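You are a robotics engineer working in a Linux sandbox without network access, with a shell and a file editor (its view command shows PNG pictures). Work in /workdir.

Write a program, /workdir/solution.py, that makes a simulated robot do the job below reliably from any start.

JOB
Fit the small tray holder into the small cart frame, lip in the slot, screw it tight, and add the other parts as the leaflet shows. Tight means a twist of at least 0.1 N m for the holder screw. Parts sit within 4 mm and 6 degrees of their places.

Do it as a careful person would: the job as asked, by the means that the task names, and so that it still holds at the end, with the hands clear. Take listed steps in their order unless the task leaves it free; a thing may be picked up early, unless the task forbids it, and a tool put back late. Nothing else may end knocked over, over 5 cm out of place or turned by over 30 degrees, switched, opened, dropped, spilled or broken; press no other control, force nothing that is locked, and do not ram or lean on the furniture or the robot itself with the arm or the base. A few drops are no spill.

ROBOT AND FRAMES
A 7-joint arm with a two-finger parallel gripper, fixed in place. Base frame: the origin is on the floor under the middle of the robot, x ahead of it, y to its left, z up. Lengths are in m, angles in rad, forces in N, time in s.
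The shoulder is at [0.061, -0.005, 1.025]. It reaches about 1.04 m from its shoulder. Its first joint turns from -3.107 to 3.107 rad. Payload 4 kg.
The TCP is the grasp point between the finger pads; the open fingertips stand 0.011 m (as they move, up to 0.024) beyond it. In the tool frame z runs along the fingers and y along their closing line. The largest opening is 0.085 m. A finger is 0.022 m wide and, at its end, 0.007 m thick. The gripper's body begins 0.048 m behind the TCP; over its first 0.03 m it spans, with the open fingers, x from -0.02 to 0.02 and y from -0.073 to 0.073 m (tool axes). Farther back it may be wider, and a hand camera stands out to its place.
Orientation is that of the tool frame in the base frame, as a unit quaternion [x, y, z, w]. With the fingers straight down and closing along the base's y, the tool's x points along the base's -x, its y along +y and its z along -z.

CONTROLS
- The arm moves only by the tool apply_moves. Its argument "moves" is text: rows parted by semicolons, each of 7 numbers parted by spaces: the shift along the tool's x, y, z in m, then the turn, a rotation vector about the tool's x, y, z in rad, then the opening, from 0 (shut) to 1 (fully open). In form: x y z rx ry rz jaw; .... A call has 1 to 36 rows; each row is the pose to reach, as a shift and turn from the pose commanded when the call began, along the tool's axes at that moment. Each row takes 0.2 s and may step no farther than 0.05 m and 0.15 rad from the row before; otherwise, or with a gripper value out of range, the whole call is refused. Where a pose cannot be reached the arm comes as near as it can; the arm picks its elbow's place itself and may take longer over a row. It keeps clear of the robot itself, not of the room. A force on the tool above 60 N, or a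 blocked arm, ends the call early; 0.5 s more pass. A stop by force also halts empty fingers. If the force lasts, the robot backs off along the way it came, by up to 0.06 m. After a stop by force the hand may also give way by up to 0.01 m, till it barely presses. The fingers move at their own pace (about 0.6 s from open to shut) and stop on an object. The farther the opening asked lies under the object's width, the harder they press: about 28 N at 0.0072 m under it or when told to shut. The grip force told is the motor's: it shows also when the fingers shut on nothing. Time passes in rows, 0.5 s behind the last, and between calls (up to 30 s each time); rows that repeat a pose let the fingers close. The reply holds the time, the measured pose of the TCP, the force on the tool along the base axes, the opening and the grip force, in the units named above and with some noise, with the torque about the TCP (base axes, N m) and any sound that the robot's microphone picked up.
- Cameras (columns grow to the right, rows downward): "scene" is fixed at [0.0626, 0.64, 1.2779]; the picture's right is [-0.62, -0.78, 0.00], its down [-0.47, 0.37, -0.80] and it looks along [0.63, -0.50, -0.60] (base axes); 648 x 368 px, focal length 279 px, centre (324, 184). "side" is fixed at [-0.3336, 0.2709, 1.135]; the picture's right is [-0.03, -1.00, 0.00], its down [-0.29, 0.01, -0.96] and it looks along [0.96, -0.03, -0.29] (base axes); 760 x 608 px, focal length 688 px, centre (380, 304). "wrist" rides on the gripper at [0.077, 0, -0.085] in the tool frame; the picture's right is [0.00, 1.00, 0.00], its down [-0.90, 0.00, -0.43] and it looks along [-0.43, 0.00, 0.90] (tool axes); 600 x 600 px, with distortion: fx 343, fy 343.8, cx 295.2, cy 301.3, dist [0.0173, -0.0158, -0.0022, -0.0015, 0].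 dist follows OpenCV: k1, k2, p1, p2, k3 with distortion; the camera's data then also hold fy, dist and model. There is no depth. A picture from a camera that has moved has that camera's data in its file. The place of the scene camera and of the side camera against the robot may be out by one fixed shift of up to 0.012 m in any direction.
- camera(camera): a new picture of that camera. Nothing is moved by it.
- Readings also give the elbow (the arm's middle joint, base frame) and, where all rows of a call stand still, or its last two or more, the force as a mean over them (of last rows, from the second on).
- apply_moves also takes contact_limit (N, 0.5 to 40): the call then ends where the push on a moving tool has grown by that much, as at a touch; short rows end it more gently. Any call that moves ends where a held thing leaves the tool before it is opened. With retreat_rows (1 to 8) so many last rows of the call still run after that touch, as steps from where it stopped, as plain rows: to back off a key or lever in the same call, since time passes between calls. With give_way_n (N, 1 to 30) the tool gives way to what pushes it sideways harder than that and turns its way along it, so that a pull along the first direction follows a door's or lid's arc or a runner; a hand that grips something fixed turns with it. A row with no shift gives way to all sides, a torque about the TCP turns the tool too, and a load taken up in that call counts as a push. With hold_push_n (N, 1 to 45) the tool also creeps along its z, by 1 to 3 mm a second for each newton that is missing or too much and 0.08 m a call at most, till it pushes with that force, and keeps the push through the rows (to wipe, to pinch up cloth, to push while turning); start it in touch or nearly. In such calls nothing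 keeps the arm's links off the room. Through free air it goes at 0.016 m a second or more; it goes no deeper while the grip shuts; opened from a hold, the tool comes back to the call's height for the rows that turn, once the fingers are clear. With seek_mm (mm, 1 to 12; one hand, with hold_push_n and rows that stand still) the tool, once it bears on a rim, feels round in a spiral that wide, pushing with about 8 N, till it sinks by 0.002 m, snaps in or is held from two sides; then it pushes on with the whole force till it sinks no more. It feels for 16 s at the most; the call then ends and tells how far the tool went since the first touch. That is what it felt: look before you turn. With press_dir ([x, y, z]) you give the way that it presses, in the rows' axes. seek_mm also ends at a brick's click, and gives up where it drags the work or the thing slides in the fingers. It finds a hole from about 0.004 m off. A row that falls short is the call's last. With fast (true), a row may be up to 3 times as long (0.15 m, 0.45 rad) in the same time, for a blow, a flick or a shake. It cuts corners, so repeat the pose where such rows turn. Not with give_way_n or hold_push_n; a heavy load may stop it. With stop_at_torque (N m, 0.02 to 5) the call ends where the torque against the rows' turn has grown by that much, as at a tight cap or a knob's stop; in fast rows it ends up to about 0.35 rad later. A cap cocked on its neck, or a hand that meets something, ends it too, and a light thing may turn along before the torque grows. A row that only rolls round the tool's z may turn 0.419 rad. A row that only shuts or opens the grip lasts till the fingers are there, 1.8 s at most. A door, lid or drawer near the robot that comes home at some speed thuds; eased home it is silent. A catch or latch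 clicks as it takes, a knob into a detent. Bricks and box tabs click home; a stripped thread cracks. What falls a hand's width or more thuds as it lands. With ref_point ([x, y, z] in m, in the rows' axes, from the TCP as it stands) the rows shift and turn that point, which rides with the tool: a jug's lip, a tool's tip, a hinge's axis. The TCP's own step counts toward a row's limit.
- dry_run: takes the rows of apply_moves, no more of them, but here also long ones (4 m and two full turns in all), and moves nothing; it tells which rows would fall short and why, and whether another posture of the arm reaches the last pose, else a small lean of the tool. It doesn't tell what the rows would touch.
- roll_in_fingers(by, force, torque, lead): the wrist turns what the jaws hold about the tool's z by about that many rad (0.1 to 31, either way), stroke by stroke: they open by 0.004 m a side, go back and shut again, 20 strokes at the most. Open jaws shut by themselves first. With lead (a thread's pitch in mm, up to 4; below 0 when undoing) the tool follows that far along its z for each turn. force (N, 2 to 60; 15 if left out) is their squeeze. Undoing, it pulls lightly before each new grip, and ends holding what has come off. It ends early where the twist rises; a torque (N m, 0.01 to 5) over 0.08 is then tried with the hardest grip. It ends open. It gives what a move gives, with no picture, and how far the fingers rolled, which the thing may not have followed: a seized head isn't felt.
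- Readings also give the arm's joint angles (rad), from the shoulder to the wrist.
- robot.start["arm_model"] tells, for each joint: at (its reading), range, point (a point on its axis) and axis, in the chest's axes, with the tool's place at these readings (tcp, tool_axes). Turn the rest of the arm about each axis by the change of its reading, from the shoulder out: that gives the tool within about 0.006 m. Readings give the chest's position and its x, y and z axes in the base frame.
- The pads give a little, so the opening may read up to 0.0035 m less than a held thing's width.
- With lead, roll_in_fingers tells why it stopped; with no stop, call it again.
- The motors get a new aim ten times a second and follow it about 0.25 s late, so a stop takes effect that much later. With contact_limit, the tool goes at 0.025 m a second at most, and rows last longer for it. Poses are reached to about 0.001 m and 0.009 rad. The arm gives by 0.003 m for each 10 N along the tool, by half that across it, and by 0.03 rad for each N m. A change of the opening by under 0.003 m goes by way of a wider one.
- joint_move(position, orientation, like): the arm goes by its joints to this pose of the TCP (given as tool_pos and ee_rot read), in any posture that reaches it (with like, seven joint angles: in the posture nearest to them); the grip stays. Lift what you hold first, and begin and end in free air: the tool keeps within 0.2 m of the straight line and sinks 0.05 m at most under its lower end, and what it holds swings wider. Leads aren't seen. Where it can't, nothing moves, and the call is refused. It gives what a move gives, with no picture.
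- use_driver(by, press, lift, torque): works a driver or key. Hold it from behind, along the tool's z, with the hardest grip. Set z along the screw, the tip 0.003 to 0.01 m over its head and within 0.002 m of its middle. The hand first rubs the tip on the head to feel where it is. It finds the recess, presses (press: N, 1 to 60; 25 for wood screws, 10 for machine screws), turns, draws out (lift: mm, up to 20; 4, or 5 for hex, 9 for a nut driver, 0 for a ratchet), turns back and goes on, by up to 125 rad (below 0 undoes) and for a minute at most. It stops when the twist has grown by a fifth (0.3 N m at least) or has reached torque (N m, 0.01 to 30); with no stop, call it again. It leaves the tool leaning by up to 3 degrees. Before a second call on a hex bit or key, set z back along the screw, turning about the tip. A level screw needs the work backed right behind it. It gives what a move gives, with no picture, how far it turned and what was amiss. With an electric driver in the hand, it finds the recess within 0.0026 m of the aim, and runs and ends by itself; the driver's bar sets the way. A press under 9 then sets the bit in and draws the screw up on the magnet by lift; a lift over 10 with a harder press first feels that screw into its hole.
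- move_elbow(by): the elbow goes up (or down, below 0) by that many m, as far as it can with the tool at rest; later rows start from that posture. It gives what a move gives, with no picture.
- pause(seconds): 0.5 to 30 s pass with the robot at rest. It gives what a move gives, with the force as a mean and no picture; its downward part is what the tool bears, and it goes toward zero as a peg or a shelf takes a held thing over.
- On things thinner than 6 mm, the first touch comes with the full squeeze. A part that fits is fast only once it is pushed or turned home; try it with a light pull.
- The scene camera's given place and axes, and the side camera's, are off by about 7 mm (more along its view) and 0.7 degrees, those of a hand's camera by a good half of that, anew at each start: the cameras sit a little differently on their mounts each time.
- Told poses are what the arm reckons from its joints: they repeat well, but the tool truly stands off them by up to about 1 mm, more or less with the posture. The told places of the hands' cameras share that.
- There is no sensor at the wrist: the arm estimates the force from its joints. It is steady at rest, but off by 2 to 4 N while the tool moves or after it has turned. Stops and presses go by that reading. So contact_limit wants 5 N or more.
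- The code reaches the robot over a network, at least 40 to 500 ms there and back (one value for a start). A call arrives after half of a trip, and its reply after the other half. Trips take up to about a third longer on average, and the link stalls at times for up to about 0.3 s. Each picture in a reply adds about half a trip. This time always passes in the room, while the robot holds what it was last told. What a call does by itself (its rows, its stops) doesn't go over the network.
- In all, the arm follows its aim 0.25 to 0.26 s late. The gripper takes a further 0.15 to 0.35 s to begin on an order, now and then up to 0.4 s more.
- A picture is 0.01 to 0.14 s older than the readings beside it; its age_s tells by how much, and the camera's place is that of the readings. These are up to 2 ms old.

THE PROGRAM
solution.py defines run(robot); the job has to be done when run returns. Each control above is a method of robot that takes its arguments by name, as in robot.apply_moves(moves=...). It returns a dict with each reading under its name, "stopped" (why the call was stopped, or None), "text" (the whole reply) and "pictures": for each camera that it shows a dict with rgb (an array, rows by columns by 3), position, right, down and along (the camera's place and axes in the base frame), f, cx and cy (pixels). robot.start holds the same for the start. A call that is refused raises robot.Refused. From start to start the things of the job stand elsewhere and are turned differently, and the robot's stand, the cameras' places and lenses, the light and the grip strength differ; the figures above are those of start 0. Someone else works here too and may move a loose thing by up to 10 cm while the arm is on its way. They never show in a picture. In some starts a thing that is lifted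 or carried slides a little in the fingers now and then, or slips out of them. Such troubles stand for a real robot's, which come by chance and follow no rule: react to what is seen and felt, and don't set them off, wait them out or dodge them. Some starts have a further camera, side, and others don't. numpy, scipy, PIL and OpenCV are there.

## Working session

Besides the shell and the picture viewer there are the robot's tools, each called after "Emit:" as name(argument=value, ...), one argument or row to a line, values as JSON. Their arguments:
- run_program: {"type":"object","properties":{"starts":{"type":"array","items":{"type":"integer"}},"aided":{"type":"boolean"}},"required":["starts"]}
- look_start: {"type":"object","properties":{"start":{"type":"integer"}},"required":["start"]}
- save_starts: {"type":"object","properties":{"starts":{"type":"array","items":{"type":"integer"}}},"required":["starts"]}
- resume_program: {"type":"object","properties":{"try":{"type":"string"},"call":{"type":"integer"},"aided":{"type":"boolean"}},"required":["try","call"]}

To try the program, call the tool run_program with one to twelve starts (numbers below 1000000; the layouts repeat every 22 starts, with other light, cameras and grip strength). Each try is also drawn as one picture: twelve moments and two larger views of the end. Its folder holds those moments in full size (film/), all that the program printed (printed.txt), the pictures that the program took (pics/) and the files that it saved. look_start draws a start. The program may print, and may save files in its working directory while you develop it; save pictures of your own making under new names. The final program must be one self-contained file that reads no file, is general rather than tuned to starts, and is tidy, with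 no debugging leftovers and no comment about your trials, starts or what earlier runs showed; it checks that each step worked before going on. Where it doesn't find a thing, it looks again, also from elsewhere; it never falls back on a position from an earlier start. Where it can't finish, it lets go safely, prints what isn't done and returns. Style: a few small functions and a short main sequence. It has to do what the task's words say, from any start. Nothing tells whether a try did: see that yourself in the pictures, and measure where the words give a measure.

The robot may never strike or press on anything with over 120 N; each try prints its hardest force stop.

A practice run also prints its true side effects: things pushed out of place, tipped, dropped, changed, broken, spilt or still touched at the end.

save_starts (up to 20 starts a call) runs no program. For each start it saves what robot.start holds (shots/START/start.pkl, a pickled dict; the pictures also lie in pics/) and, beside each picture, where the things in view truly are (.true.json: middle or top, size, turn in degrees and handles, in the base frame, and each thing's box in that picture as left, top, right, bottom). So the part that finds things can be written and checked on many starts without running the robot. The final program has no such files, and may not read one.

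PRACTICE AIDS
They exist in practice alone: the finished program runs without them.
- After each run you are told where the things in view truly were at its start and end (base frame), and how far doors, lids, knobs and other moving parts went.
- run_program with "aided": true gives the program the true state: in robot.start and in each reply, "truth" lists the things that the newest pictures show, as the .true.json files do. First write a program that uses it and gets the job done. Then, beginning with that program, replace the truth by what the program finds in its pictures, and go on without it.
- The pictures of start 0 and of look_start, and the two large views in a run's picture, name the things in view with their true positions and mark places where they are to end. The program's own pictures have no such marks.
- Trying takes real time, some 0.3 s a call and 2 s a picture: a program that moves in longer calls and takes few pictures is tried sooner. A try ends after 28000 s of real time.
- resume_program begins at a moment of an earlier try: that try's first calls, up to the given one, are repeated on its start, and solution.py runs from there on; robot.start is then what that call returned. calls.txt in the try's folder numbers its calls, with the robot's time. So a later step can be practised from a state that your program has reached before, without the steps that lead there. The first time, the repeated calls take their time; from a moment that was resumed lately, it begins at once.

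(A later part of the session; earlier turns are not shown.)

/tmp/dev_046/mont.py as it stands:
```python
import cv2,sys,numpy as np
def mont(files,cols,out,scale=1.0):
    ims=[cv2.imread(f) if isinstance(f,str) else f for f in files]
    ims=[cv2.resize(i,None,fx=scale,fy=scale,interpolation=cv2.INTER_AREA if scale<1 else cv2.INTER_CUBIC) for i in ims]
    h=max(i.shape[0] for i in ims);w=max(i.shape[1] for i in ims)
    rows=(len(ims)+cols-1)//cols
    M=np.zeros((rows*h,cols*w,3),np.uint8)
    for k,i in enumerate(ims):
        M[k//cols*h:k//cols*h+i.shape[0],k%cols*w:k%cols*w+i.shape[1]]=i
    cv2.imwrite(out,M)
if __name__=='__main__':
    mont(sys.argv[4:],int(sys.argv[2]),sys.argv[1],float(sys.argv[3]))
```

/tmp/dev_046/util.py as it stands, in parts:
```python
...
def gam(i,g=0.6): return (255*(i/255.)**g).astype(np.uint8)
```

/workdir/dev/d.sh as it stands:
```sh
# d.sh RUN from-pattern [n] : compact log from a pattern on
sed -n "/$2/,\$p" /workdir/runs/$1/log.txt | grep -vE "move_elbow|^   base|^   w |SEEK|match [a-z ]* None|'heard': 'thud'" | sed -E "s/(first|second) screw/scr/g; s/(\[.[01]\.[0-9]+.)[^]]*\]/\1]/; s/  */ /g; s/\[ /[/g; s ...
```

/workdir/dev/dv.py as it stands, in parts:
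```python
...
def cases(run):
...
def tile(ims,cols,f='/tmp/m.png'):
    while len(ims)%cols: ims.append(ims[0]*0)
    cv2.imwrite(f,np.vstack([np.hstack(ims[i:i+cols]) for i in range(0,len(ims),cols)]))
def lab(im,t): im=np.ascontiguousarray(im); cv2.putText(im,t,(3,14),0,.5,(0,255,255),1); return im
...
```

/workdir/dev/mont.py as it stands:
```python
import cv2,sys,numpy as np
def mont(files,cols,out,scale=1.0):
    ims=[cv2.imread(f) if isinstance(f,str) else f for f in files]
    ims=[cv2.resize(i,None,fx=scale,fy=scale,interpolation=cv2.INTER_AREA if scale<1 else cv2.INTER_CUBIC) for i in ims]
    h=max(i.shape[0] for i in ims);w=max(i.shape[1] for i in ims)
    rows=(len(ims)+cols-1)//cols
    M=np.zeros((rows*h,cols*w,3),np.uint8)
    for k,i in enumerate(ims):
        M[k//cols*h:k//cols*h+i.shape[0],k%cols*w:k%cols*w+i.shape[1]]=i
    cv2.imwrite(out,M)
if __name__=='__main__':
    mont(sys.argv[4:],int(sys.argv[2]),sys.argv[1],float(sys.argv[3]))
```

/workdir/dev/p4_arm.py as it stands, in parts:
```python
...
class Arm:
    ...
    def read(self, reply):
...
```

```bash
cd /workdir; cat dev/p2_shapes.py dev/p6_plan.py
```

```text
FRAME = Shape(
    [box(-120, 120, -115, -86, 81.7, 83.7), box(-120, 120, -115, -113, 57, 83.7),
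     box(-120, 120, 92.5, 115, 81.7, 83.7), box(-120, 120, 113, 115, 10.5, 83.7)]
    + mirrored(box(94.8, 120, -84.3, 84.3, 82, 84), box(118, 120, -100, 100, 10.5, 84),
               *mirrored(box(120, 122, 94, 117, 0, 110), box(99, 122, 115, 117, 0, 110), axis=1)),
    marks=[ring(3, 83.4, -58, -99), ring(3, 83.4, 58, -99), ring(4.1, 84, 106, 0), oblong(-21, 21, 101.2, 105.8, 83.4),
           [(26, 103.5, 83.7), (35.7, 109, 83.7), (35.7, 98, 83.7)]],
    faint=mirrored(*mirrored(box(122, 144, 94, 114, 0, 5), axis=1)))
HOLDER = Shape(
    [box(-85, 85, 78.3, 104.2, 37.7, 39.4), box(-85, 85, 78.3, 80, 37.7, 52.6)]
    + mirrored(box(-65.5, 65.5, 40.2, 48, 0, 1.5), axis=1)
    + mirrored(box(83.5, 85, -74, 80, 37.7, 57.3), box(65.5, 85, -80.7, 80, 37.7, 39.4),
               box(46.3, 85, -111.2, -80.7, 37.7, 39.4), box(68.4, 83, -79.5, -78, 37.7, 46),
               box(64, 65.5, -48, 48, 0, 39.4), box(50.5, 65.5, -48, 48, 0, 1.5)),
    marks=[ring(4, 39.2, -58, -99.2), ring(4, 39.2, 58, -99.2), oblong(-72.5, -32, 86.4, 98.5, 39.4)],
    faint=[box(-19, 19, 102.7, 104.2, 26, 38)])
CUP = Shape(flange(46.8, 36.8, 55, 45, 28.3, 30), faint=pan(40.7, 31.5, 48, 38, 28.3))
FOIL = Shape(marks=[rim(48.5, 38.5, 33), rim(42.7, 32.7, 33)],
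             faint=flange(42.7, 32.7, 48.5, 38.5, 32, 33) + pan(38.3, 28.3, 43.7, 33.7, 32))
TRAY = Shape([box(-23.2, 23.2, -73.2, -62.8, 22, 45.3)],
             marks=[rim(81, 76, 31), rim(60.7, 57.6, 21.9), rim(38, 36, 2.2), ring(10.3, 2.2)],
             faint=pan(39, 37, 61.7, 58.6, 21) + flange(60.7, 57.6, 81, 76, 20.5, 21.9) + flange(80, 75, 81, 76, 21, 31))
SCREW = Shape([ring(5, 16) + ring(5, 20) + ring(4.6, 21.9), ring(2.3, 0) + ring(2.85, 0.8) + ring(2.85, 16)],
              marks=[ring(4.6, 22)], step=1.5)
STRAINER = Shape([ring(20, 7) + ring(20, 9), ring(6.6, 9) + ring(6.6, 27) + ring(5.8, 28)],
                 faint=[ring(8, 0) + ring(8, 7)], step=2)
CLIP = Shape([box(-8.7, 8.7, -13.7, 13.7, 8.6, 17), ring(3.3, 0) + ring(3.3, 8.6)]
             + mirrored(box(-8.7, 8.7, 8, 13.7, 17, 34.5), box(-8.7, 8.7, 5, 13.7, 29.3, 34.5), axis=1), step=2)
BLOCK = Shape(marks=[rim(100.3, 26.3, 14), ring(9.8, 14, 68), ring(4.2, 14, 18), ring(3, 14, -28), ring(3, 14, -72)],
              faint=[box(-100, 100, -26, 26, 0, 14), *(ring(4, 14, x, y) + ring(4, 17.1, x, y) for x, y in ((93, 19), (-93, -19)))])
DRIVER = Shape([ring(0.5, 0) + ring(2.5, 3) + ring(2.5, 103), handle((8, 103), (12, 105.5), (12.6, 110), (12.2, 127)),
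                handle((12.2, 127), (14.2, 135), (15.8, 147), (16.3, 165), (16.3, 188), (15.7, 197), (12.6, 201.5), (6, 204.3))],
               marks=[ring(2.7, 15), handle((12.4, 127)), handle((16.5, 187.8))], step=3)
LEAFLET = Shape(marks=[[(-210, 0, 1), (210, 0, 1), (210, 134, 265), (-210, 134, 265)]],
                faint=[oblong(-210, 210, 0, 200, 0) + oblong(-210, 210, 135, 140, 265)], step=10)
SURROUNDS = Shape(faint=mirrored(box(596, 900, -500, 450, -2, 0))
                  + [box(-600, 600, -500, -242, -2, 0), box(-900, 900, 455, 700, 0, 900), box(332, 850, 302, 455, 0, 150)], step=30)


# ---------------------------------------------------------------- planning

CRUISE_Z = BENCH_Z + 122 * MM
STAND_OFF = mm(z=-45)
Way = namedtuple("Way", "cost slant")
Move = namedtuple("Move", "cost grip goal slant_out slant_in slide")
NO_WAY = Way(np.inf, UP)
SLANTS = np.array([(0.25, 0, 1), (-0.25, 0, 1), (0, 0.25, 1), (0, -0.25, 1)])


def collides(bodies, path, obstacles, margin):
    """Whether bodies that ride with the tool come within a margin (mm) of an obstacle along a path."""
    for (A, B), (shape, T), (other, U) in product(zip(path, path[1:]), bodies, obstacles):
        A, B = inv(U) @ A @ T, inv(U) @ B @ T
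        a, b = apply(A, shape.middle), apply(B, shape.middle)
        if norm((a + b) / 2 - other.middle) < shape.radius + other.radius + norm(b - a) / 2 + margin * MM and (
                other.cuts(apply(A, shape.points), apply(B, shape.points), margin * MM).any()
                or shape.cuts(apply(inv(A), other.points), apply(inv(B), other.points), margin * MM).any()):
            return True
    return False


def touching(body, obstacles, margin):
    return collides([body], [np.eye(4)] * 2, obstacles, margin)


def lowest(bodies, T):
    return min(apply(T @ U, shape.points)[:, 2].min() for shape, U in bodies)


def cruise(T, bodies, slant=UP, over=0):
    """The pose, along a slant from the given one, at which the bodies pass over the frame and over a height.

    It leans a little toward the robot if that brings it within reach.
    """
    T = pose(max(0, max(CRUISE_Z, over + 20 * MM) - lowest(bodies, T)) * slant) @ T
    inward = unit(np.cross(T[:3, 3] - SHOULDER, UP)) @ T[:3, :3]
    return next(filter(reachable, (T @ deg(*inward * lean) for lean in (0, 2, 4))), T)


def high_place(T, lean=0.0):
    """A pose like the given one, but high over the bench, near the robot, and with a share of its lean."""
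    azimuth, radius, _, roll = polar(T)[:4]
    return from_polar(azimuth, min(radius, 0.48), BENCH_Z + 0.33, np.clip(roll, -2.6, 2.6), *lean * polar(T)[4:])


def strain(T):
    """How awkward a tool pose is, counted in degrees of lean."""
    return norm(polar(T)[4:]) / DEG + 1.5 * polar(T)[3] ** 2 if T[2, 2] < -0.45 and reachable(T) else np.inf


def access(thing, T, grip, others, seated, lifted=True):
    """The best way for the hand to come to a thing at a pose, and to leave with it.

    Things are set down, and taken out of seats, plumb; else the whole way may slant.
    """
    tool, empty = T @ grip.tool, hand(np.eye(4), max(grip.free, grip.width))
    if strain(tool) == np.inf or lowest(hand(np.eye(4), grip.width), tool) < BENCH_Z + 0.3 * MM:
        return NO_WAY
    load, back, raised = [(thing.shape, inv(grip.tool))], tool @ STAND_OFF, mm(z=thing.rise) @ tool
    plumb, scrape = lifted and (seated or T is not thing.pose), min(2, thing.shape.radius / MM / 20 - 1)
    if plumb and not seated and collides(load, [mm(z=4) @ tool, raised], others, scrape - 1):
        return NO_WAY
    costs = {grip.margin: 40, 4: 15, 9: 0}
    for margin in list(costs):
        if collides(empty, [back, mm(z=margin + thing.drop * seated) @ tool, raised][:2 + plumb], others, margin):
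            costs = {m: cost for m, cost in costs.items() if m < margin}
            break
    for margin, slant in product(reversed(costs), [UP, tool[:3, 2] / tool[2, 2], *SLANTS]):
        start = raised if plumb else pose(12 * MM * slant) @ tool
        legs = [[back, cruise(back, empty, slant, thing.top(T))], [start, cruise(start, empty + load, slant)]][:1 + lifted]
        if (all(reachable(U) for leg in legs for U in leg) and not any(collides(empty, leg, others, margin) for leg in legs)
                and not (lifted and collides(load, legs[1], others, scrape - 2 * seated))):
            return Way(strain(tool) + costs[margin] + grip.cost, slant)
    return NO_WAY


def carry(holds, start, goals, way):
    """The best move that lifts a thing, by one of the holds, from a pose to one of the goals."""
    first, best = [(strain(start @ grip.tool) + 2 * grip.cost, grip) for grip in holds], None
    pairs = [(cost + strain(goal @ grip.tool), grip, goal) for cost, grip in first
             if cost < np.inf and (len(goals) < 20 or way(start, grip) is not NO_WAY) for goal in goals]
    for least, grip, goal in sorted(pairs, key=lambda pair: pair[0]):
        bound = best.cost if best else np.inf
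        if least < bound and way(start, grip).cost < bound and way(start, grip).cost + way(goal, grip).cost < bound:
            out, end = way(start, grip), way(goal, grip)
            best = Move(out.cost + end.cost, grip, goal, out.slant, end.slant, False)
    return best


def track(start, goal):
    """Poses along the straight line between two poses."""
    return [pose(k * (goal - start)[:3, 3]) @ start @ pose(turn=k * turn_of(inv(start) @ goal)) for k in np.linspace(0, 1, 17)]


def slide(thing, goal, others):
    """The best move that slides a thing over the bench to a goal."""
    path = [mm(z=5) @ T for T in track(thing.pose, goal)[::2]]
    if not thing.drags or collides([(thing.shape, np.eye(4))], path[1:], others, 2):
        return None
    for grip in sorted([*thing.grips, *thing.drags], key=lambda g: strain(thing.pose @ g.tool) + strain(goal @ g.tool)):
        tools = [T @ grip.tool for T in path]
        if all(map(reachable, tools)) and not collides(hand(np.eye(4), grip.width), tools, others, 3):
            out, end = (access(thing, T, grip, others, False, lifted=False) for T in (thing.pose, goal))
            if out.cost + end.cost < np.inf:
                return Move(out.cost + end.cost, grip, goal, out.slant, end.slant, True)


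def free_spots(shape, T, others, room=10):
    """Poses on the bench round a given one where a shape has room, the nearest first."""
    middle, steps = apply(T, shape.middle), [k * (37 + 2 * abs(k)) for k in range(-8, 9)]
    for x, y, turn in sorted(product(steps, steps, (0, 30, -30, 60, -60, 90, -90)), key=lambda s: norm(np.array(s))):
        U = mm(x, y) @ pose(middle) @ deg(z=turn) @ pose(-middle) @ T
        if not collides([(shape, np.eye(4))], [U, mm(z=130) @ U], others, room):
            yield U


def plan(thing, holds, goals, others, seated):
    """The moves that take a thing to one of the goals by one of the holds: directly, or with a change of grip on the bench."""
    known = {}

    def way(T, grip):
        key = (*np.rint((T @ grip.tool).ravel() * 1e4), grip.free)
        if key not in known:
            known[key] = access(thing, T, grip, others, thing.seated if T is thing.pose else seated and any(T is U for U in goals))
        return known[key]

    def by_way_of_bench(first_holds):
        first_holds = [grip for grip in first_holds if way(thing.pose, grip).cost < np.inf]
        for spot in islice(free_spots(thing.shape, near, others), 150 if first_holds or thing.drags else 0):
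            last = carry(holds, spot, goals, way)
            first = last and (carry(first_holds, thing.pose, [spot], way) or slide(thing, spot, others))
            if first:
                return [first, last]
        return []

    near = goals[0] if thing.seated else thing.laid()
    steady = not (thing.seated and seated) and (thing.parking is None or not upright(near))
    for choice in (list, lambda some: list(variants(thing.shape, some))):
        direct = carry(choice(holds), thing.pose, goals, way)
        if moves := [direct] if direct else steady and by_way_of_bench(choice(thing.grips)):
            return moves
    return []


def turns(T, symmetry):
    """A pose, turned by multiples of so many degrees."""
    return [T @ deg(z=a) for a in range(0, 360, max(symmetry, 30))]
```

```bash
cd /workdir; cat dev/dbg.py; ls runs/054_start73 | head -20; sh dev/d.sh 054_start73 "lay in the foil" 70 170
```

```text
# ---- dev only
import pickle,time,traceback,sys,os
np.set_printoptions(suppress=True,precision=1,linewidth=200)
W=None; LAST={}
def P6(T): return np.r_[T[:3,3]*1000,turn_of(T)/DEG]
def FP(T):
    U=inv(W.frame.pose)@T; return '%s y%.0f t%.1f'%((U[:3,3]*1000).round(1),np.arctan2(U[1,0],U[0,0])/DEG if abs(U[2,2])>.5 else np.arctan2(U[1,2],U[0,2])/DEG,np.arccos(min(1,abs(U[2,2])))/DEG)
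class Spy:
    def __init__(s,r): s.r=r; s.n=0; s.start=r.start; s.Refused=r.Refused
    def __getattr__(s,k):
        def f(**kw):
            try: o=getattr(s.r,k)(**kw)
            except s.Refused as e: print('  @%d REFUSED'%s.n,k,e); FAULTS.append('@%d refused %s'%(s.n,k)); raise
            s.n+=1; LAST.update(o); LAST['n']=s.n
            if k in('roll_in_fingers','use_driver','move_elbow') or o.get('stopped') or 'seek_mm' in kw or any('sound' in q or 'heard' in q for q in o):
                print('    @%d'%s.n,k,(apply(inv(W.frame.pose),o['tool_pos'])*1000).round(1) if 'tool_pos' in o and W.frame.pose is not None else '',o.get('ft_force'),o.get('grip_width'),{q:(v[:150 if k!='apply_moves' or q!='stopped' else 60] if isinstance(v,str) else v) for q,v in o.items() if v is not None and 'in row' not in q and q not in ('text','truth','pictures','elbow','chest axes','chest position','joint angles','ee_rot',"joints allow a turn about the tool's z of",'tool_pos','ft_force','wrist_torque','grip_width','gripper_force','mean force','stops so far','clock')})
            return o
        return f
def truth(th):
    key={'first screw':'r screw','second screw':'r screw','screwdriver':'driver'}.get(th.name,th.name)
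    c=apply(th.pose,th.shape.middle); L=[t for t in LAST.get('truth',[]) if key in t['name']]
    if not L: return ''
    t=min(L,key=lambda t:norm(t['centre']-c)); return 'TRUE d%s t%d'%(((t['centre']-c)@W.frame.pose[:3,:3]*1000).round(1),t['tilt'])
_fit=fit
def fit(*a,**k):
    r=_fit(*a,**k); LAST.setdefault('shares',[]).append(r); return r
def wrap_(cls,name,after=None,before=None):
    f=getattr(cls,name)
    def g(s,*a,**k):
        b=before(s,*a,**k) if before else None
        try: r=None; r=f(s,*a,**k); return r
        finally:
            if after: after(s,b,r,*a,**k)
    setattr(cls,name,g)
wrap_(Bench,'confirm',lambda s,b,r,th,*a,**k:print('   @%d confirm'%LAST['n'],th.name,'%.2f'%LAST['shares'][-1][1],'moved',P6(inv(b)@LAST['shares'][-1][0]),FP(th.pose),truth(th)),lambda s,th,*a,**k:th.pose)
def _h(s,b,r,*a,**k):
    th,g=b; print('   @%d hold'%LAST['n'],th.name,'w%.1f'%s.arm.width,['%.2f'%q[1] for q in LAST['shares'][1:]],P6(g.tool@inv(s.grip.tool)),truth(th))
def _hb(s,*a,**k): LAST['shares']=[(np.eye(4),0)]; return s.held,s.grip
wrap_(Worker,'check_hold',_h,_hb)
wrap_(Worker,'pick',lambda s,b,r,*a,**k:print('   w %.1f f %.1f'%(s.arm.width,LAST['gripper_force'])),lambda s,th,g,*a,**k:print('  @%d pick'%LAST.get('n',0),th.name,FP(th.pose),'roll/lean',(polar(th.pose@g.tool)[3:]/DEG).round(),'w',g.width))
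wrap_(Worker,'approach',lambda s,b,r,*a,**k:print('  @%d over'%LAST['n'],FP(r[0]),'roll/lean',(polar(r[0]@s.grip.tool)[3:]/DEG).round()) if r else 0)
wrap_(Worker,'release',None,lambda s,goal,*a,**k:print('   release at',FP(s.arm.at@inv(s.grip.tool))))
wrap_(Bench,'seek',lambda s,b,r,th:print('  @%d SEEK'%LAST['n'],th.name,FP(th.pose) if th.pose is not None else None))
def _stop(s,th):
    if len(FAULTS)>=MAXF: raise RuntimeError('dev stop')
wrap_(Bench,'seek',None,_stop)
wrap_(Bench,'take_stock',lambda s,b,r:print(' F',P6(s.frame.pose),'M',P6(s.arm.mount)) if s.frame.pose is not None else 0)
CASES=[]
def case(kind,s,th): CASES.append(dict(kind=kind,n=LAST['n'],name=th.name,mount=s.arm.mount.copy(),at=s.arm.at,width=s.arm.width,poses=[t.pose for t in s.things],truth=LAST.get('truth'),tool=s.grip.tool if s.grip else None))
wrap_(Bench,'confirm',None,lambda s,th,*a,**k:(case('confirm',s,th),CASES[-1].update(n=LAST['n']+1)))
wrap_(Worker,'line_up',lambda s,b,r,goal,base,h:print('   base %.2f'%LAST['shares'][-1][1],P6(inv(goal)@r)[:2]) if base and r is not None else 0)
wrap_(Worker,'check_hold',None,lambda s,*a,**k:(case('hold',s,s.held),CASES[-1].update(n=LAST['n']+1)))
_bm=best_match
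def best_match(th,found,*a):
    found=sorted(found,key=lambda m:-m[1]**2*m[2]); m=_bm(th,found,*a); alt=[r for r in found if not m or norm((r[0]-m[0])[:3,3])>.02]
    if m or alt: print('   match',th.name,FP(m[0])+' %.2f/%.2f'%m[1:] if m else None,'alt %s %.2f/%.2f'%(FP(alt[0][0]),*alt[0][1:3]) if alt else '',truth(NS(name=th.name,shape=th.shape,pose=m[0])) if m and len(a[0])<4 else '')
    return m
from types import SimpleNamespace as NS
_se=search
def search(th,p,f,V,O):
    r=_se(th,p,f,V,O); case('search',W,th); CASES[-1].update(n0=CAMS[-len(V)]-1,point=p,fell=f,seats=th.seats,match=r and tuple(r)); return r
CAMS=[]
wrap_(Arm,'look',lambda s,b,r:CAMS.append(LAST['n']))
_F=Fault.__init__
FAULTS=[]
def _fi(s,*a): _F(s,*a); print('  @%d FAULT'%LAST.get('n',0),*a,(np.round(LAST['joint angles'],2).tolist(),LAST.get('text','')[:300]) if 'reach' in str(a[0]) else ''); FAULTS.append('@%d %s'%(LAST.get('n',0),str(a[0])[:60]))
Fault.__init__=_fi
_steps=steps; _run=run
def steps(w):
    global W; W=w; L=_steps(w)
    if STATE:
        st=pickle.loads(STATE); w.arm.mount[:]=st['mount']; w.arm.opening=min(85,w.arm.width); w.robot.n=st['n']
        for t,d in zip(w.things,st['things']): t.__dict__.update(d)
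        w.__dict__.update(st['extra'])
        L=L[[n for n,_ in L].index(st['step']):]
    def mk(n,f):
        def g():
            print('== %s @%d t=%.0f cpu=%.0f'%(n,w.robot.n,LAST.get('clock',0),time.process_time()))
            pickle.dump(dict(step=n,n=w.robot.n,mount=w.arm.mount,things=[{k:v for k,v in t.__dict__.items() if k in('pose','seated','home','seats')} for t in w.things],extra={}),open('state_%03d.pkl'%w.robot.n,'wb'))
            f()
        return g
    return [(n,mk(n,f)) for n,f in L if not any(k in n for k in SKIP)]
def run(robot):
    import contextlib
    with open('log.txt','w') as f, contextlib.redirect_stdout(f): run2(robot)
    print('END calls',LAST['n'],RESULT or FAULTS)
RESULT=[]
def run2(robot):
    if 'tool_pos' not in robot.start: robot.start.update(robot.pause(seconds=.5))
    try: _run(Spy(robot))
    except Exception: print('\n'.join(l for l in traceback.format_exc().splitlines() if '^' not in l and ' in g' not in l and 'r=None' not in l)[-350:]); FAULTS.append('CRASH')
    pickle.dump(CASES,open('cases.pkl','wb')); print('END calls',LAST['n'],'cpu %.0f'%time.process_time(),FAULTS)
calls.txt
cases.pkl
film
film.png
log.txt
pics
printed.txt
solution.py
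state_000.pkl
state_039.pkl
state_118.pkl
state_139.pkl
state_178.pkl
state_217.pkl
state_344.pkl
state_397.pkl
state_416.pkl
== lay in the foil insert @416 t=1288 cpu=72
 @416 pick foil insert [421 -123 0] y12 t0 [-5 0 30] w 77
 @419 confirm foil insert 0.91 [421 -124 0] y12 t0 TRUE d[0 -0 -0] t0
 @423 apply_moves [413 -125 54] [-0.1,] 0.0759 {stopped: the held thing left the tool; the commande}
 @423 FAULT the held thing fell 
 @424 hold foil insert w75 [0.58] [1 3 -10 1 0 0] TRUE d[1 -2 0] t0
 @427 FAULT the foil insert left the fingers 
 @427 hold foil insert w75 [0.01] [0 -0 -0 -0 0 -0] TRUE d[2 0 -122] t0
 match foil insert [422 -125 0] y-168 t0 0.90/0.58 alt [601 -106 0] y90 t0 0.17/0.51 TRUE d[1] t0
 match foil insert [422 -125 0] y-168 t0 0.90/0.58 alt [601 -106 0] y90 t0 0.17/0.51 TRUE d[1] t0
 @442 pick foil insert [422 -125 0] y12 t0 [-5 0 30] w 77
 @447 confirm foil insert 0.78 [422 -126 0] y12 t0 TRUE d[0 2 -0] t0
 @455 FAULT the foil insert left the fingers 
 @455 hold foil insert w75 [0.21] [-0 -0 -0 -0 -0 -0] TRUE d[422 -125 -122] t0
 match foil insert [422 -126 0] y-168 t0 0.80/0.60 TRUE d[1] t0
 match foil insert [422 -126 0] y-168 t0 0.80/0.60 TRUE d[1] t0
 @501 pick foil insert [422 -126 0] y12 t0 [-5 0 30] w 77
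 @506 confirm foil insert 0.75 [422 -126 0] y12 t0 TRUE d[0 2 -0] t0
 @513 FAULT the foil insert left the fingers 
 @513 hold foil insert w75 [0.18] [-0 0 -0 -0 -0 -0] TRUE d[423 -125 -123] t0
 match foil insert [422 -126 0] y-168 t0 0.79/0.60 TRUE d[1] t0
 match foil insert [422 -126 0] y-168 t0 0.79/0.60 TRUE d[1] t0
 @558 pick foil insert [422 -126 0] y12 t0 [-5 0 30] w 77
 @563 confirm foil insert 0.74 [422 -127 0] y12 t0 TRUE d[0 2 -0] t0
 @571 FAULT the foil insert left the fingers 
 @571 hold foil insert w75 [0.23] [-0 0 0 -0 -0 0] TRUE d[423 -125 -123] t0
 match foil insert [422 -126 0] y-168 t0 0.81/0.59 TRUE d[1] t0
 match foil insert [422 -126 0] y-168 t0 0.81/0.59 TRUE d[1] t0
 @617 pick foil insert [422 -126 0] y12 t0 [-5 0 30] w 77
 @622 confirm foil insert 0.77 [422 -127 0] y12 t0 TRUE d[0 2 -0] t0
 @629 FAULT the foil insert left the fingers 
 @629 hold foil insert w75 [0.17] [0 -0 0 -0 -0 -0] TRUE d[423 -125 -123] t0
 match foil insert [422 -127 0] y-168 t0 0.80/0.60 TRUE d[1 2 -0] t0
 match foil insert [422 -127 0] y-168 t0 0.80/0.60 TRUE d[1 2 -0] t0
 @675 pick foil insert [422 -127 0] y12 t0 [-5 0 30] w 77
 @680 confirm foil insert 0.78 [422 -127 0] y12 t0 TRUE d[0 3 -0] t0
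 @687 FAULT the foil insert left the fingers 
 @687 hold foil insert w75 [0.21] [0 -0 0 0 -0 0] TRUE d[422 -127 -122] t0
 match foil insert [422 -127 0] y-168 t0 0.79/0.60 TRUE d[1] t0
 match foil insert [422 -127 0] y-168 t0 0.79/0.60 TRUE d[1] t0
 @733 pick foil insert [422 -127 0] y12 t0 [-5 0 30] w 77
 @738 confirm foil insert 0.76 [423 -127 0] y12 t0 TRUE d[0 2 -0] t0
 @746 FAULT the foil insert left the fingers 
 @746 hold foil insert w75 [0.21] [0 0 0 0 -0 0] TRUE d[423 -126 -123] t0
 match foil insert [422 -127 0] y-168 t0 0.79/0.59 TRUE d[1 2 -0] t0
 match foil insert [422 -127 0] y-168 t0 0.79/0.59 TRUE d[1 2 -0] t0
 @791 pick foil insert [422 -127 0] y12 t0 [-4 0 30] w 77
 @796 confirm foil insert 0.75 [423 -127 0] y12 t0 TRUE d[0 2 -0] t0
 @803 FAULT the foil insert left the fingers 
 @803 hold foil insert w75 [0.17] [0 -0 0 0 -0 -0] TRUE d[423 -126 -122] t0
Stopped: the foil insert left the fingers. Not done: lay in the foil insert, lay on the drip tray, put in the strainer, push in the hose clip.
END calls 806 cpu 160 [@64 the held thing fell, @65 the strainer left the fingers, @279 the screwdriver sits askew in the fingers, @423 the held thing fell, @427 the foil
```

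```bash
cd /workdir; sed -n '416,430p' runs/054_start73/calls.txt | cut -c1-260; ls runs/054_start73/pics | sed -n '1,400p' | tr '\n' ' ' | cut -c1-1500; grep -n "pick foil" -A6 runs/054_start73/log.txt | head -20 | cut -c1-250
```

```text
416 1287.9 s apply_moves
417 1291.3 s apply_moves
418 1294.3 s apply_moves
419 1294.3 s camera
420 1295.4 s apply_moves
421 1299.4 s apply_moves
422 1300.4 s apply_moves
423 1301.7 s apply_moves
424 1301.8 s camera
425 1308.0 s apply_moves
426 1309.0 s apply_moves
427 1309.0 s camera
428 1310.6 s apply_moves
429 1313.7 s apply_moves
430 1317.9 s apply_moves
000_scene.json 000_scene.png 000_side.json 000_side.png 000_wrist.json 000_wrist.png 004_wrist.json 004_wrist.png 008_wrist.json 008_wrist.png 011_wrist.json 011_wrist.png 014_wrist.json 014_wrist.png 018_wrist.json 018_wrist.png 022_wrist.json 022_wrist.png 025_wrist.json 025_wrist.png 027_wrist.json 027_wrist.png 029_wrist.json 029_wrist.png 032_wrist.json 032_wrist.png 034_wrist.json 034_wrist.png 037_wrist.json 037_wrist.png 039_wrist.json 039_wrist.png 041_wrist.json 041_wrist.png 044_wrist.json 044_wrist.png 046_wrist.json 046_wrist.png 048_wrist.json 048_wrist.png 052_wrist.json 052_wrist.png 061_wrist.json 061_wrist.png 064_wrist.json 064_wrist.png 070_wrist.json 070_wrist.png 075_wrist.json 075_wrist.png 081_wrist.json 081_wrist.png 087_wrist.json 087_wrist.png 090_wrist.json 090_wrist.png 092_wrist.json 092_wrist.png 098_wrist.json 098_wrist.png 106_wrist.json 106_wrist.png 109_wrist.json 109_wrist.png 114_wrist.json 114_wrist.png 121_wrist.json 121_wrist.png 134_wrist.json 134_wrist.png 136_wrist.json 136_wrist.png 142_wrist.json 142_wrist.png 148_wrist.json 148_wrist.png 156_wrist.json 156_wrist.png 158_wrist.json 158_wrist.png 165_wrist.json 165_wrist.png 170_wrist.json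 170_wrist.png 178_wrist.json 178_wrist.png 181_wrist.json 181_wrist.png 187_wrist.json 187_wrist.png 191_wrist.json 191_wrist.png 211_wrist.json 211_wrist.png 215_wrist.json 215_wrist.png 222_wrist.json 222_wrist.png 225_wrist.json 225_wrist.png 231_wrist.json 231_wrist.png 235_wrist.json 235_wris
203:  @416 pick foil insert [ 421.5 -123.4    0. ] y12 t0.0 roll/lean [-5.  0. 30.] w 77
204-   @419 confirm foil insert 0.91 moved [-0.1 -0.7  0.   0.   0.   0. ] [ 421.5 -124.1    0. ] y12 t0.0 TRUE d[ 0.9 -0.4 -0.5] t0
205-   w 74.5 f 18.0
206-    @423 apply_moves [ 413.9 -125.2   54.3] [-0.1, -1.0, -0.1] 0.0759 {'stopped': 'stopped in row 4: the held thing left the tool; the commande'}
207-  @423 FAULT the held thing fell 
208-   @424 hold foil insert w75.9 ['0.58', '0.81', '0.59', '0.58', '0.58', '0.60', '0.58', '0.58', '0.57', '0.55', '0.35', '0.26'] [  1.2   3.3 -10.1   1.4   0.2   0.2] TRUE d[ 1.9 -2.8  0.3] t0
209-  @427 FAULT the foil insert left the fingers 
--
217:  @442 pick foil insert [ 422.2 -125.8    0. ] y12 t0.0 roll/lean [-5.  0. 30.] w 77
218-   @447 confirm foil insert 0.78 moved [ 0.3 -0.6  0.   0.   0.  -0. ] [ 422.7 -126.3    0. ] y12 t0.0 TRUE d[ 0.7  2.8 -0.5] t0
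219-   w 75.9 f 0.1
220-  @455 FAULT the foil insert left the fingers 
221-   @455 hold foil insert w75.9 ['0.21', '0.24', '0.30', '0.25', '0.38', '0.35', '0.31', '0.32', '0.33', '0.34', '0.35', '0.32'] [-0. -0. -0. -0. -0. -0.] TRUE d[ 422.7 -125.9 -122.6] t0
222-   match foil insert None alt [-3.3  5.3 21.7] y1 t0.0 0.21/0.60 
223-   match foil insert None alt [-16.4  72.1  27.5] y90 t61.6 1.00/0.30 
--
236:  @501 pick foil insert [ 422.3 -126.7    0. ] y12 t0.0 roll/lean [-5.  0. 30.] w 77
237-   @506 confirm foil insert 0.75 moved [ 0.3 -0.2  0.   0.   0.   0. ] [ 422.6 -126.9    0. ] y12 t0.0 TRUE d[ 0.8  2.4 -0.5] t0
238-   w 75.9 f 0.1
239-  @513 FAULT the foil insert left the fingers 
```

```bash
cd /workdir; sh dev/d.sh 054_start74 "lay in the foil" 30 170;  grep -n "pick foil" -A3 runs/054_start74/log.txt | head -20 | cut -c1-250; cat dev/dv.py
```

```text
== lay in the foil insert @387 t=1129 cpu=83
 @387 pick foil insert [240 -143 0] y73 t0 [13 -0 0] w 77
 @390 confirm foil insert 0.97 [241 -143 0] y73 t0 TRUE d[-0 0 -0] t0
 @393 apply_moves [240 -143 40] [0.4, -1.0, 0] 0.076 {stopped: the held thing left the tool; the commande}
 @398 FAULT the foil insert left the fingers 
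 @398 hold foil insert w76 [0.19] [0 0 -0 0 0 0] TRUE d[240 -144 -123] t0
 match foil insert [-18 72 33] y180 t57 0.99/0.30 alt [-47 43 30] y180 t75 1.00/0.30 TRUE d[260 -229 -26] t0
 @407 FAULT the hand cannot get at the foil insert 
 match foil insert [243 -144 0] y73 t0 0.86/0.49 TRUE d[-1] t0
 match foil insert [243 -144 0] y73 t0 0.86/0.49 TRUE d[-1] t0
 @436 pick foil insert [243 -144 0] y-107 t0 [13 -0 -0] w 77
 @440 confirm foil insert 0.80 [244 -144 0] y-108 t0 TRUE d[-2 1 -0] t0
 @447 FAULT the foil insert left the fingers 
 @447 hold foil insert w76 [0.18] [0 -0 0 -0 0 -0] TRUE d[243 -145 -122] t0
 match foil insert [-0] y-0 t57 0.99/0.30 alt [-99 84 21] y83 t64 0.96/0.30 TRUE d[244 -230 -26] t0
 @456 FAULT the hand cannot get at the foil insert 
 match foil insert [245 -144 0] y72 t0 0.87/0.47 alt [-11 -397 0] y-133 t0 0.02/0.38 TRUE d[-1] t0
 match foil insert [245 -144 0] y72 t0 0.87/0.47 alt [-11 -397 0] y-133 t0 0.02/0.38 TRUE d[-1] t0
 @486 pick foil insert [245 -144 0] y72 t0 [13 0 0] w 77
 @490 confirm foil insert 0.74 [246 -144 0] y72 t0 TRUE d[-2 1 -0] t0
 @497 FAULT the foil insert left the fingers 
 @497 hold foil insert w76 [0.19] [0 0 -0 0 -0 0] TRUE d[245 -147 -122] t0
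 match foil insert [247 -145 0] y71 t0 0.86/0.47 TRUE d[-2 0 -0] t0
 match foil insert [247 -145 0] y71 t0 0.86/0.47 TRUE d[-2 0 -0] t0
 @521 pick foil insert [247 -145 0] y-109 t0 [12 -0 -0] w 77
 @525 confirm foil insert 0.79 [248 -145 0] y-109 t0 TRUE d[-2 0 -0] t0
 @532 FAULT the foil insert left the fingers 
 @532 hold foil insert w76 [0.18] [0 -0 -0 0 0 0] TRUE d[245 -147 -122] t0
 match foil insert [10] y-0 t57 0.99/0.30 alt [-62 171 38] y84 t65 1.00/0.30 TRUE d[235 -231 -26] t0
 @542 FAULT the hand cannot get at the foil insert 
183:  @387 pick foil insert [ 240.6 -143.1    0. ] y73 t0.0 roll/lean [13. -0.  0.] w 77
184-   @390 confirm foil insert 0.97 moved [ 0.1 -0.6  0.   0.   0.   0.1] [ 241.2 -143.2    0. ] y73 t0.0 TRUE d[-0.9  0.3 -0.5] t0
185-    @393 apply_moves [ 240.8 -143.7   40.7] [0.4, -1.0, 0.2] 0.076 {'stopped': 'stopped in row 1: the held thing left the tool; the commande'}
186-   w 76.0 f 0.0
--
201:  @436 pick foil insert [ 243.5 -144.     0. ] y-107 t0.0 roll/lean [13. -0. -0.] w 77
202-    @438 move_elbow [ 243.4 -144.1  132.2] [-1.3, 0.4, -1.0] 0.0848 {'out of reach, approached as far as the arm can': 'row 1'}
203-   @440 confirm foil insert 0.80 moved [-0.2  1.  -0.   0.   0.  -0.1] [ 244.5 -144.     0. ] y-108 t0.0 TRUE d[-2.7  1.1 -0.5] t0
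204-   w 76.0 f 0.1
--
220:  @486 pick foil insert [ 245.4 -144.7    0. ] y72 t0.0 roll/lean [13.  0.  0.] w 77
221-    @488 move_elbow [ 244.7 -144.8  132.1] [-0.3, 0.5, -1.8] 0.0848 {'out of reach, approached as far as the arm can': 'row 1'}
222-   @490 confirm foil insert 0.74 moved [ 0.2 -0.9  0.   0.   0.  -0.1] [ 246.4 -144.8    0. ] y72 t0.0 TRUE d[-2.5  1.2 -0.5] t0
223-   w 76.0 f 0.1
--
234:  @521 pick foil insert [ 247.3 -145.5    0. ] y-109 t0.0 roll/lean [12. -0. -0.] w 77
235-    @523 move_elbow [ 247.8 -145.1  133. ] [-0.1, -1.2, 0.3] 0.0848 {'out of reach, approached as far as the arm can': 'row 1'}
236-   @525 confirm foil insert 0.79 moved [-0.1  0.7  0.   0.   0.  -0.2] [ 248.  -145.6    0. ] y-109 t0.0 TRUE d[-2.7  0.5 -0.5] t0
237-   w 76.0 f 0.0
--
import sys,glob,json,pickle,time; sys.path.insert(0,'/workdir/dev')
from util import load,save,gam
from mont import mont
for _f in sorted(glob.glob('/workdir/dev/p[0-9]*_*.py')): exec(compile(open(_f).read(),_f,'exec'))
np.set_printoptions(suppress=True,precision=2,linewidth=170)
def P6(T): return np.r_[T[:3,3]*1000,turn_of(T)/DEG]
def overlay(v,items,crop=None,s=2,g=0.7,others=()):
    im=cv2.resize(gam(v.rgb,g)[:,:,::-1],None,fx=s,fy=s,interpolation=cv2.INTER_CUBIC); allp=[]
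    for sh,T in items:
        i=sh.outline(apply(inv(T),v.camera[:3,3])); P=apply(T,sh.points[i]); P=P[v.sees(P,others)]
        for u in (v.project(P)+.5)*s-.5: cv2.circle(im,(int(u[0]*8),int(u[1]*8)),7,(0,255,0),-1,cv2.LINE_AA,3); allp.append(u)
    if crop:
        c=(np.min(allp,0)+np.max(allp,0))/2 if allp else (300*s,200*s); im=cv2.getRectSubPix(im,crop,(float(int(c[0]))+.5,float(int(c[1]))+.5))
    return im
def edge_report(sh,T,views,minn=12,others=()):
    G={}
    for v in views:
        pts,ac,fo,st=v.edges(sh,T,3,others); px=v.project(apply(T,pts)); miss=((fo-px)*ac).sum(1)
        push=np.stack([((v.project(apply(T,pts+e*1e-5))-px)*ac).sum(1)/1e-2 for e in np.eye(3)],1)
        for p,a,m,s in zip(pts,push,miss,st):
            t=sh.tangents[norm(sh.points-p).argmin()]
            if abs(t).max()<0.9999 or s<0.04: continue
            k=tuple('*' if abs(t[i])>.5 else '%.1f'%(p[i]*1000) for i in range(3)); G.setdefault(k,[]).append(np.r_[a,m])
    for k in sorted(G):
        A=np.array(G[k])
        if len(A)<minn: continue
        w=np.ones(len(A))
        for _ in range(6):
            H=(A[:,:3].T*w)@A[:,:3]+np.eye(3)*0.01*len(A); x=np.linalg.solve(H,(A[:,:3].T*w)@A[:,3]); w=1/(1+((A[:,3]-A[:,:3]@x)/.5)**2)
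        print('   %-22s n=%d'%(','.join(k),len(A)),x.round(1),end='\n')
from truth import *
from types import SimpleNamespace as NS
CAM=np.array([[0,-.903,-.43,.077],[1,0,0,0],[0,-.43,.903,-.085],[0,0,0,1]])
def vload(f,M,w=85):
    v=View(load(f),M); v.tool=v.told@inv(CAM); v.blockers=hand(v.tool,w)[:1]; return v
def wpics(run): return sorted(glob.glob('/workdir/runs/%s/pics/*wrist.png'%run),key=lambda f:int(f.split('/')[-1].split('_')[0]))
def cases(run):
    run=glob.glob('/workdir/runs/'+run)[0]
    cams=[int(l.split()[0]) for l in open(run+'/calls.txt') if l.split()[-1]=='camera'][::-1]; P=wpics(run.split('/')[-1])[::-1]; C=catalogue(); out=[]
    for c in pickle.load(open(glob.glob(run+'/**/cases.pkl',recursive=True)[0],'rb')):
        c=NS(**c)
        if c.n not in cams or c.kind=='search': continue
        c.file=P[cams.index(c.n)]; c.run=run.split('/')[-1]; i=[t.name for t in C].index(c.name); c.thing=C[i]; c.shape=C[i].shape
        c.T=c.poses[i] if c.kind=='confirm' else c.at@inv(c.tool); c.F=c.poses[0]
        c.others=[(t.shape,T) for t,T in zip(C,c.poses) if T is not None and t is not C[i]]+[(SURROUNDS,c.F)]
        c.view=lambda c=c: View(load(c.file),c.mount.copy(),hand(c.at,c.width)[:1]); out.append(c)
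    return out
def tile(ims,cols,f='/tmp/m.png'):
    while len(ims)%cols: ims.append(ims[0]*0)
    cv2.imwrite(f,np.vstack([np.hstack(ims[i:i+cols]) for i in range(0,len(ims),cols)]))
def lab(im,t): im=np.ascontiguousarray(im); cv2.putText(im,t,(3,14),0,.5,(0,255,255),1); return im
def pics(run,ns,M,w=85):
    run=glob.glob('/workdir/runs/'+run)[0].split('/')[-1]
    cams=[int(l.split()[0]) for l in open('/workdir/runs/%s/calls.txt'%run) if l.split()[-1]=='camera'][::-1]; P=wpics(run)[::-1]
    return [vload(P[cams.index(n)],M,w) for n in ns if n in cams]
def state(run,k=1): return pickle.load(open(sorted(glob.glob('/workdir/runs/%s/state_*.pkl'%run))[k],'rb'))
def world(run,k=-1):
    c=pickle.load(open('/workdir/runs/%s/cases.pkl'%run,'rb'))[k]; C=catalogue()
    for t,T in zip(C,c['poses']): t.pose=T
    return C
def oth(C,t): return [(u.shape,u.pose) for u in C if u is not t and u.pose is not None]+[(SURROUNDS,C[0].pose)]
def hits(bodies,path,C,t,m=1.5): return [u.name[-6:] for u in C if u is not t and u.pose is not None and collides(bodies,path,[(u.shape,u.pose)],m)]
def searches(pat,name='',first=True):
    out=[]
    for run in sorted(glob.glob('/workdir/runs/'+pat)):
        run=run.split('/')[-1]; C=catalogue(); seen=[]
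        for c in pickle.load(open('/workdir/runs/%s/cases.pkl'%run,'rb')):
            c=NS(**c)
            if c.kind!='search' or not c.fell or name not in c.name: continue
            i=[t.name for t in C].index(c.name); c.C=catalogue(); c.run=run; c.thing=c.C[i]; c.shape=c.thing.shape; c.F=c.poses[0]
            for t,T in zip(c.C,c.poses): t.pose=T
            c.thing.seats=c.seats; key={'first screw':'r screw','second screw':'r screw','screwdriver':'driver'}.get(c.name,c.name)
            L=[t for t in c.truth or [] if key in t['name']]
            if key=='r screw': o=c.C[21-i]; L=[t for t in L if o.pose is None or norm(t['centre']-o.middle())>.008]
            c.tr=L[0] if L else None; c.p=np.array(c.tr['centre']) if L else None
            if first and any(n==c.name and (p is None and c.p is None or p is not None and c.p is not None and norm(p-c.p)<.002) for n,p in seen): continue
            seen.append((c.name,c.p)); c.others=oth(c.C,c.thing)[:-1]; c.views=lambda c=c: pics(c.run,range(c.n0+1,c.n+1),c.mount.copy()); c.tag='%s@%d'%(run[1:3]+'_'+run[9:],c.n); out.append(c)
    return out
def spot(v,p,size=(240,200),s=4):
    u=v.project(p); im=cv2.getRectSubPix(gam(v.rgb,.7)[:,:,::-1],(int(size[0]/s),int(size[1]/s)),(float(u[0]),float(u[1]))); return cv2.resize(im,size,interpolation=cv2.INTER_CUBIC)
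```

```bash
cd /workdir; for r in runs/05[0-4]_*; do a=$(grep -o "77, 85, [0-9.]*" $r/solution.py | head -1); g=$(grep -A6 "pick tray holder" $r/log.txt | grep "^   w " | head -1); f=$(grep -A5 "pick foil" $r/log.txt | grep -E "^   w |pick foil" | head -2 | sed -E 's/.*roll.lean//' | tr '\n' ' '); [ -n "$f" ] && echo "$(basename $r) $a |$g | $f"; done
```

```text
050_start53 77, 85, 75.3 |   w 38.5 f 0.1 |  [24. -0. 10.] w 77    w 76.0 f 1.9 
050_start57 77, 85, 75.3 |   w 26.0 f 42.7 |  [29. -0.  0.] w 77    w 76.4 f 1.0 
050_start59 77, 85, 75.3 |   w 2.0 f 15.0 |  [13. -0. -0.] w 77    w 76.0 f 1.7 
050_start61 77, 85, 75.3 |   w 26.0 f 44.1 |  [74. -0. 10.] w 77    w 76.0 f 2.5 
050_start62 77, 85, 75.3 |   w 25.9 f 34.9 |  [44.  0.  0.] w 77    w 76.3 f 1.0 
050_start63 77, 85, 75.3 |   w 26.0 f 40.5 |  [22.  0. 20.] w 6    w 4.8 f 36.4 
050_start64 77, 85, 75.3 |   w 26.1 f 35.5 |  [40.  0.  0.] w 77    w 76.0 f 2.1 
050_start65 77, 85, 75.3 |   w 25.9 f 27.4 |  [-10.   0.   0.] w 77    w 76.0 f 1.5 
050_start68 77, 85, 75.3 |   w 26.0 f 39.0 |  [-10.  -0.  10.] w 6    w 6.0 f 7.1 
051_start69 77, 85, 75.3 |   w 26.1 f 37.6 |  [48.  0.  0.] w 77    w 85.2 f 0.0 
051_start70 77, 85, 75.3 |   w 26.0 f 37.7 |  [-59.  -0.  10.] w 77    w 76.4 f 1.1 
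051_start80 77, 85, 75.3 |   w 25.8 f 34.2 |  [39. -0.  0.] w 77    w 76.4 f 1.0 
051_start81 77, 85, 75.3 |   w 1.9 f 30.5 |  [13. -0.  0.] w 77    w 76.3 f 0.7 
051_start84 77, 85, 75.3 |   w 26.0 f 19.9 |  [44. -0.  0.] w 77    w 85.1 f 0.1 
051_start85 77, 85, 75.3 |   w 25.9 f 30.3 |  [22. -0. 20.] w 6    w 8.8 f 0.1 
051_start87 77, 85, 75.3 |   w 26.0 f 42.5 |  [-10.  -0.   0.] w 77    w 75.9 f 2.0 
051_start88 77, 85, 75.3 |   w 26.0 f 41.6 |  [-81.   0.  10.] w 77    w 76.0 f 2.5 
051_start90 77, 85, 75.3 |   w 25.9 f 41.5 |  [-10.   0.  10.] w 6    w 9.5 f 0.1 
054_start105 77, 85, 75.3 |   w 25.9 f 23.8 |  [73.  0. 10.] w 77    w 75.9 f 1.8 
054_start71 77, 85, 75.3 |   w 0.0 f 19.8 |  [78.  0. -0.] w 77    w 76.0 f 1.8 
054_start72 77, 85, 75.3 |   w 26.0 f 38.6 |  [-1.  0.  0.] w 77    w 75.9 f 1.9 
054_start73 77, 85, 75.3 |   w 25.9 f 21.6 |  [-5.  0. 30.] w 77    w 74.5 f 18.0 
054_start74 77, 85, 75.3 |   w 26.0 f 22.1 |  [13. -0.  0.] w 77    w 76.0 f 0.0 
054_start76 77, 85, 75.3 |   w 26.0 f 37.5 |  [-11.  -0.  -0.] w 77    w 76.4 f 0.7 
054_start77 77, 85, 75.3 |   w 25.9 f 39.1 |  [-12.  -0.   0.] w 77    w 75.9 f 1.6 
054_start78 77, 85, 75.3 |   w 26.0 f 34.6 |  [-48.  -0.  10.] w 77    w 76.4 f 1.6 
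054_start79 77, 85, 75.3 |   w 26.0 f 31.9 |  [29.  0.  0.] w 77    w 75.9 f 2.0 
054_start97 77, 85, 75.3 |   w 26.0 f 22.7 |  [24.  0. 10.] w 77    w 75.9 f 1.5 grep: runs/052_start75/log.txt: No such file or directory
grep: runs/052_start75/log.txt: No such file or directory
grep: runs/053_start75/log.txt: No such file or directory
grep: runs/053_start75/log.txt: No such file or directory
```

```bash
cd /workdir; cat > /tmp/a.py <<'E'
exec(open('/workdir/dev/dv.py').read())
ims=[]
for run,ns in (('054_start73',(419,424,447)),('054_start74',(390,398,440))):
    for c in cases(run):
        if c.n in ns:
            v=c.view(); ims.append(lab(cv2.resize(gam(v.rgb,.7)[:,:,::-1][60:460,100:500],(500,500)),'%s %d'%(run,c.n)))
tile(ims,3)
E
python /tmp/a.py
```

```text
(no output)
```

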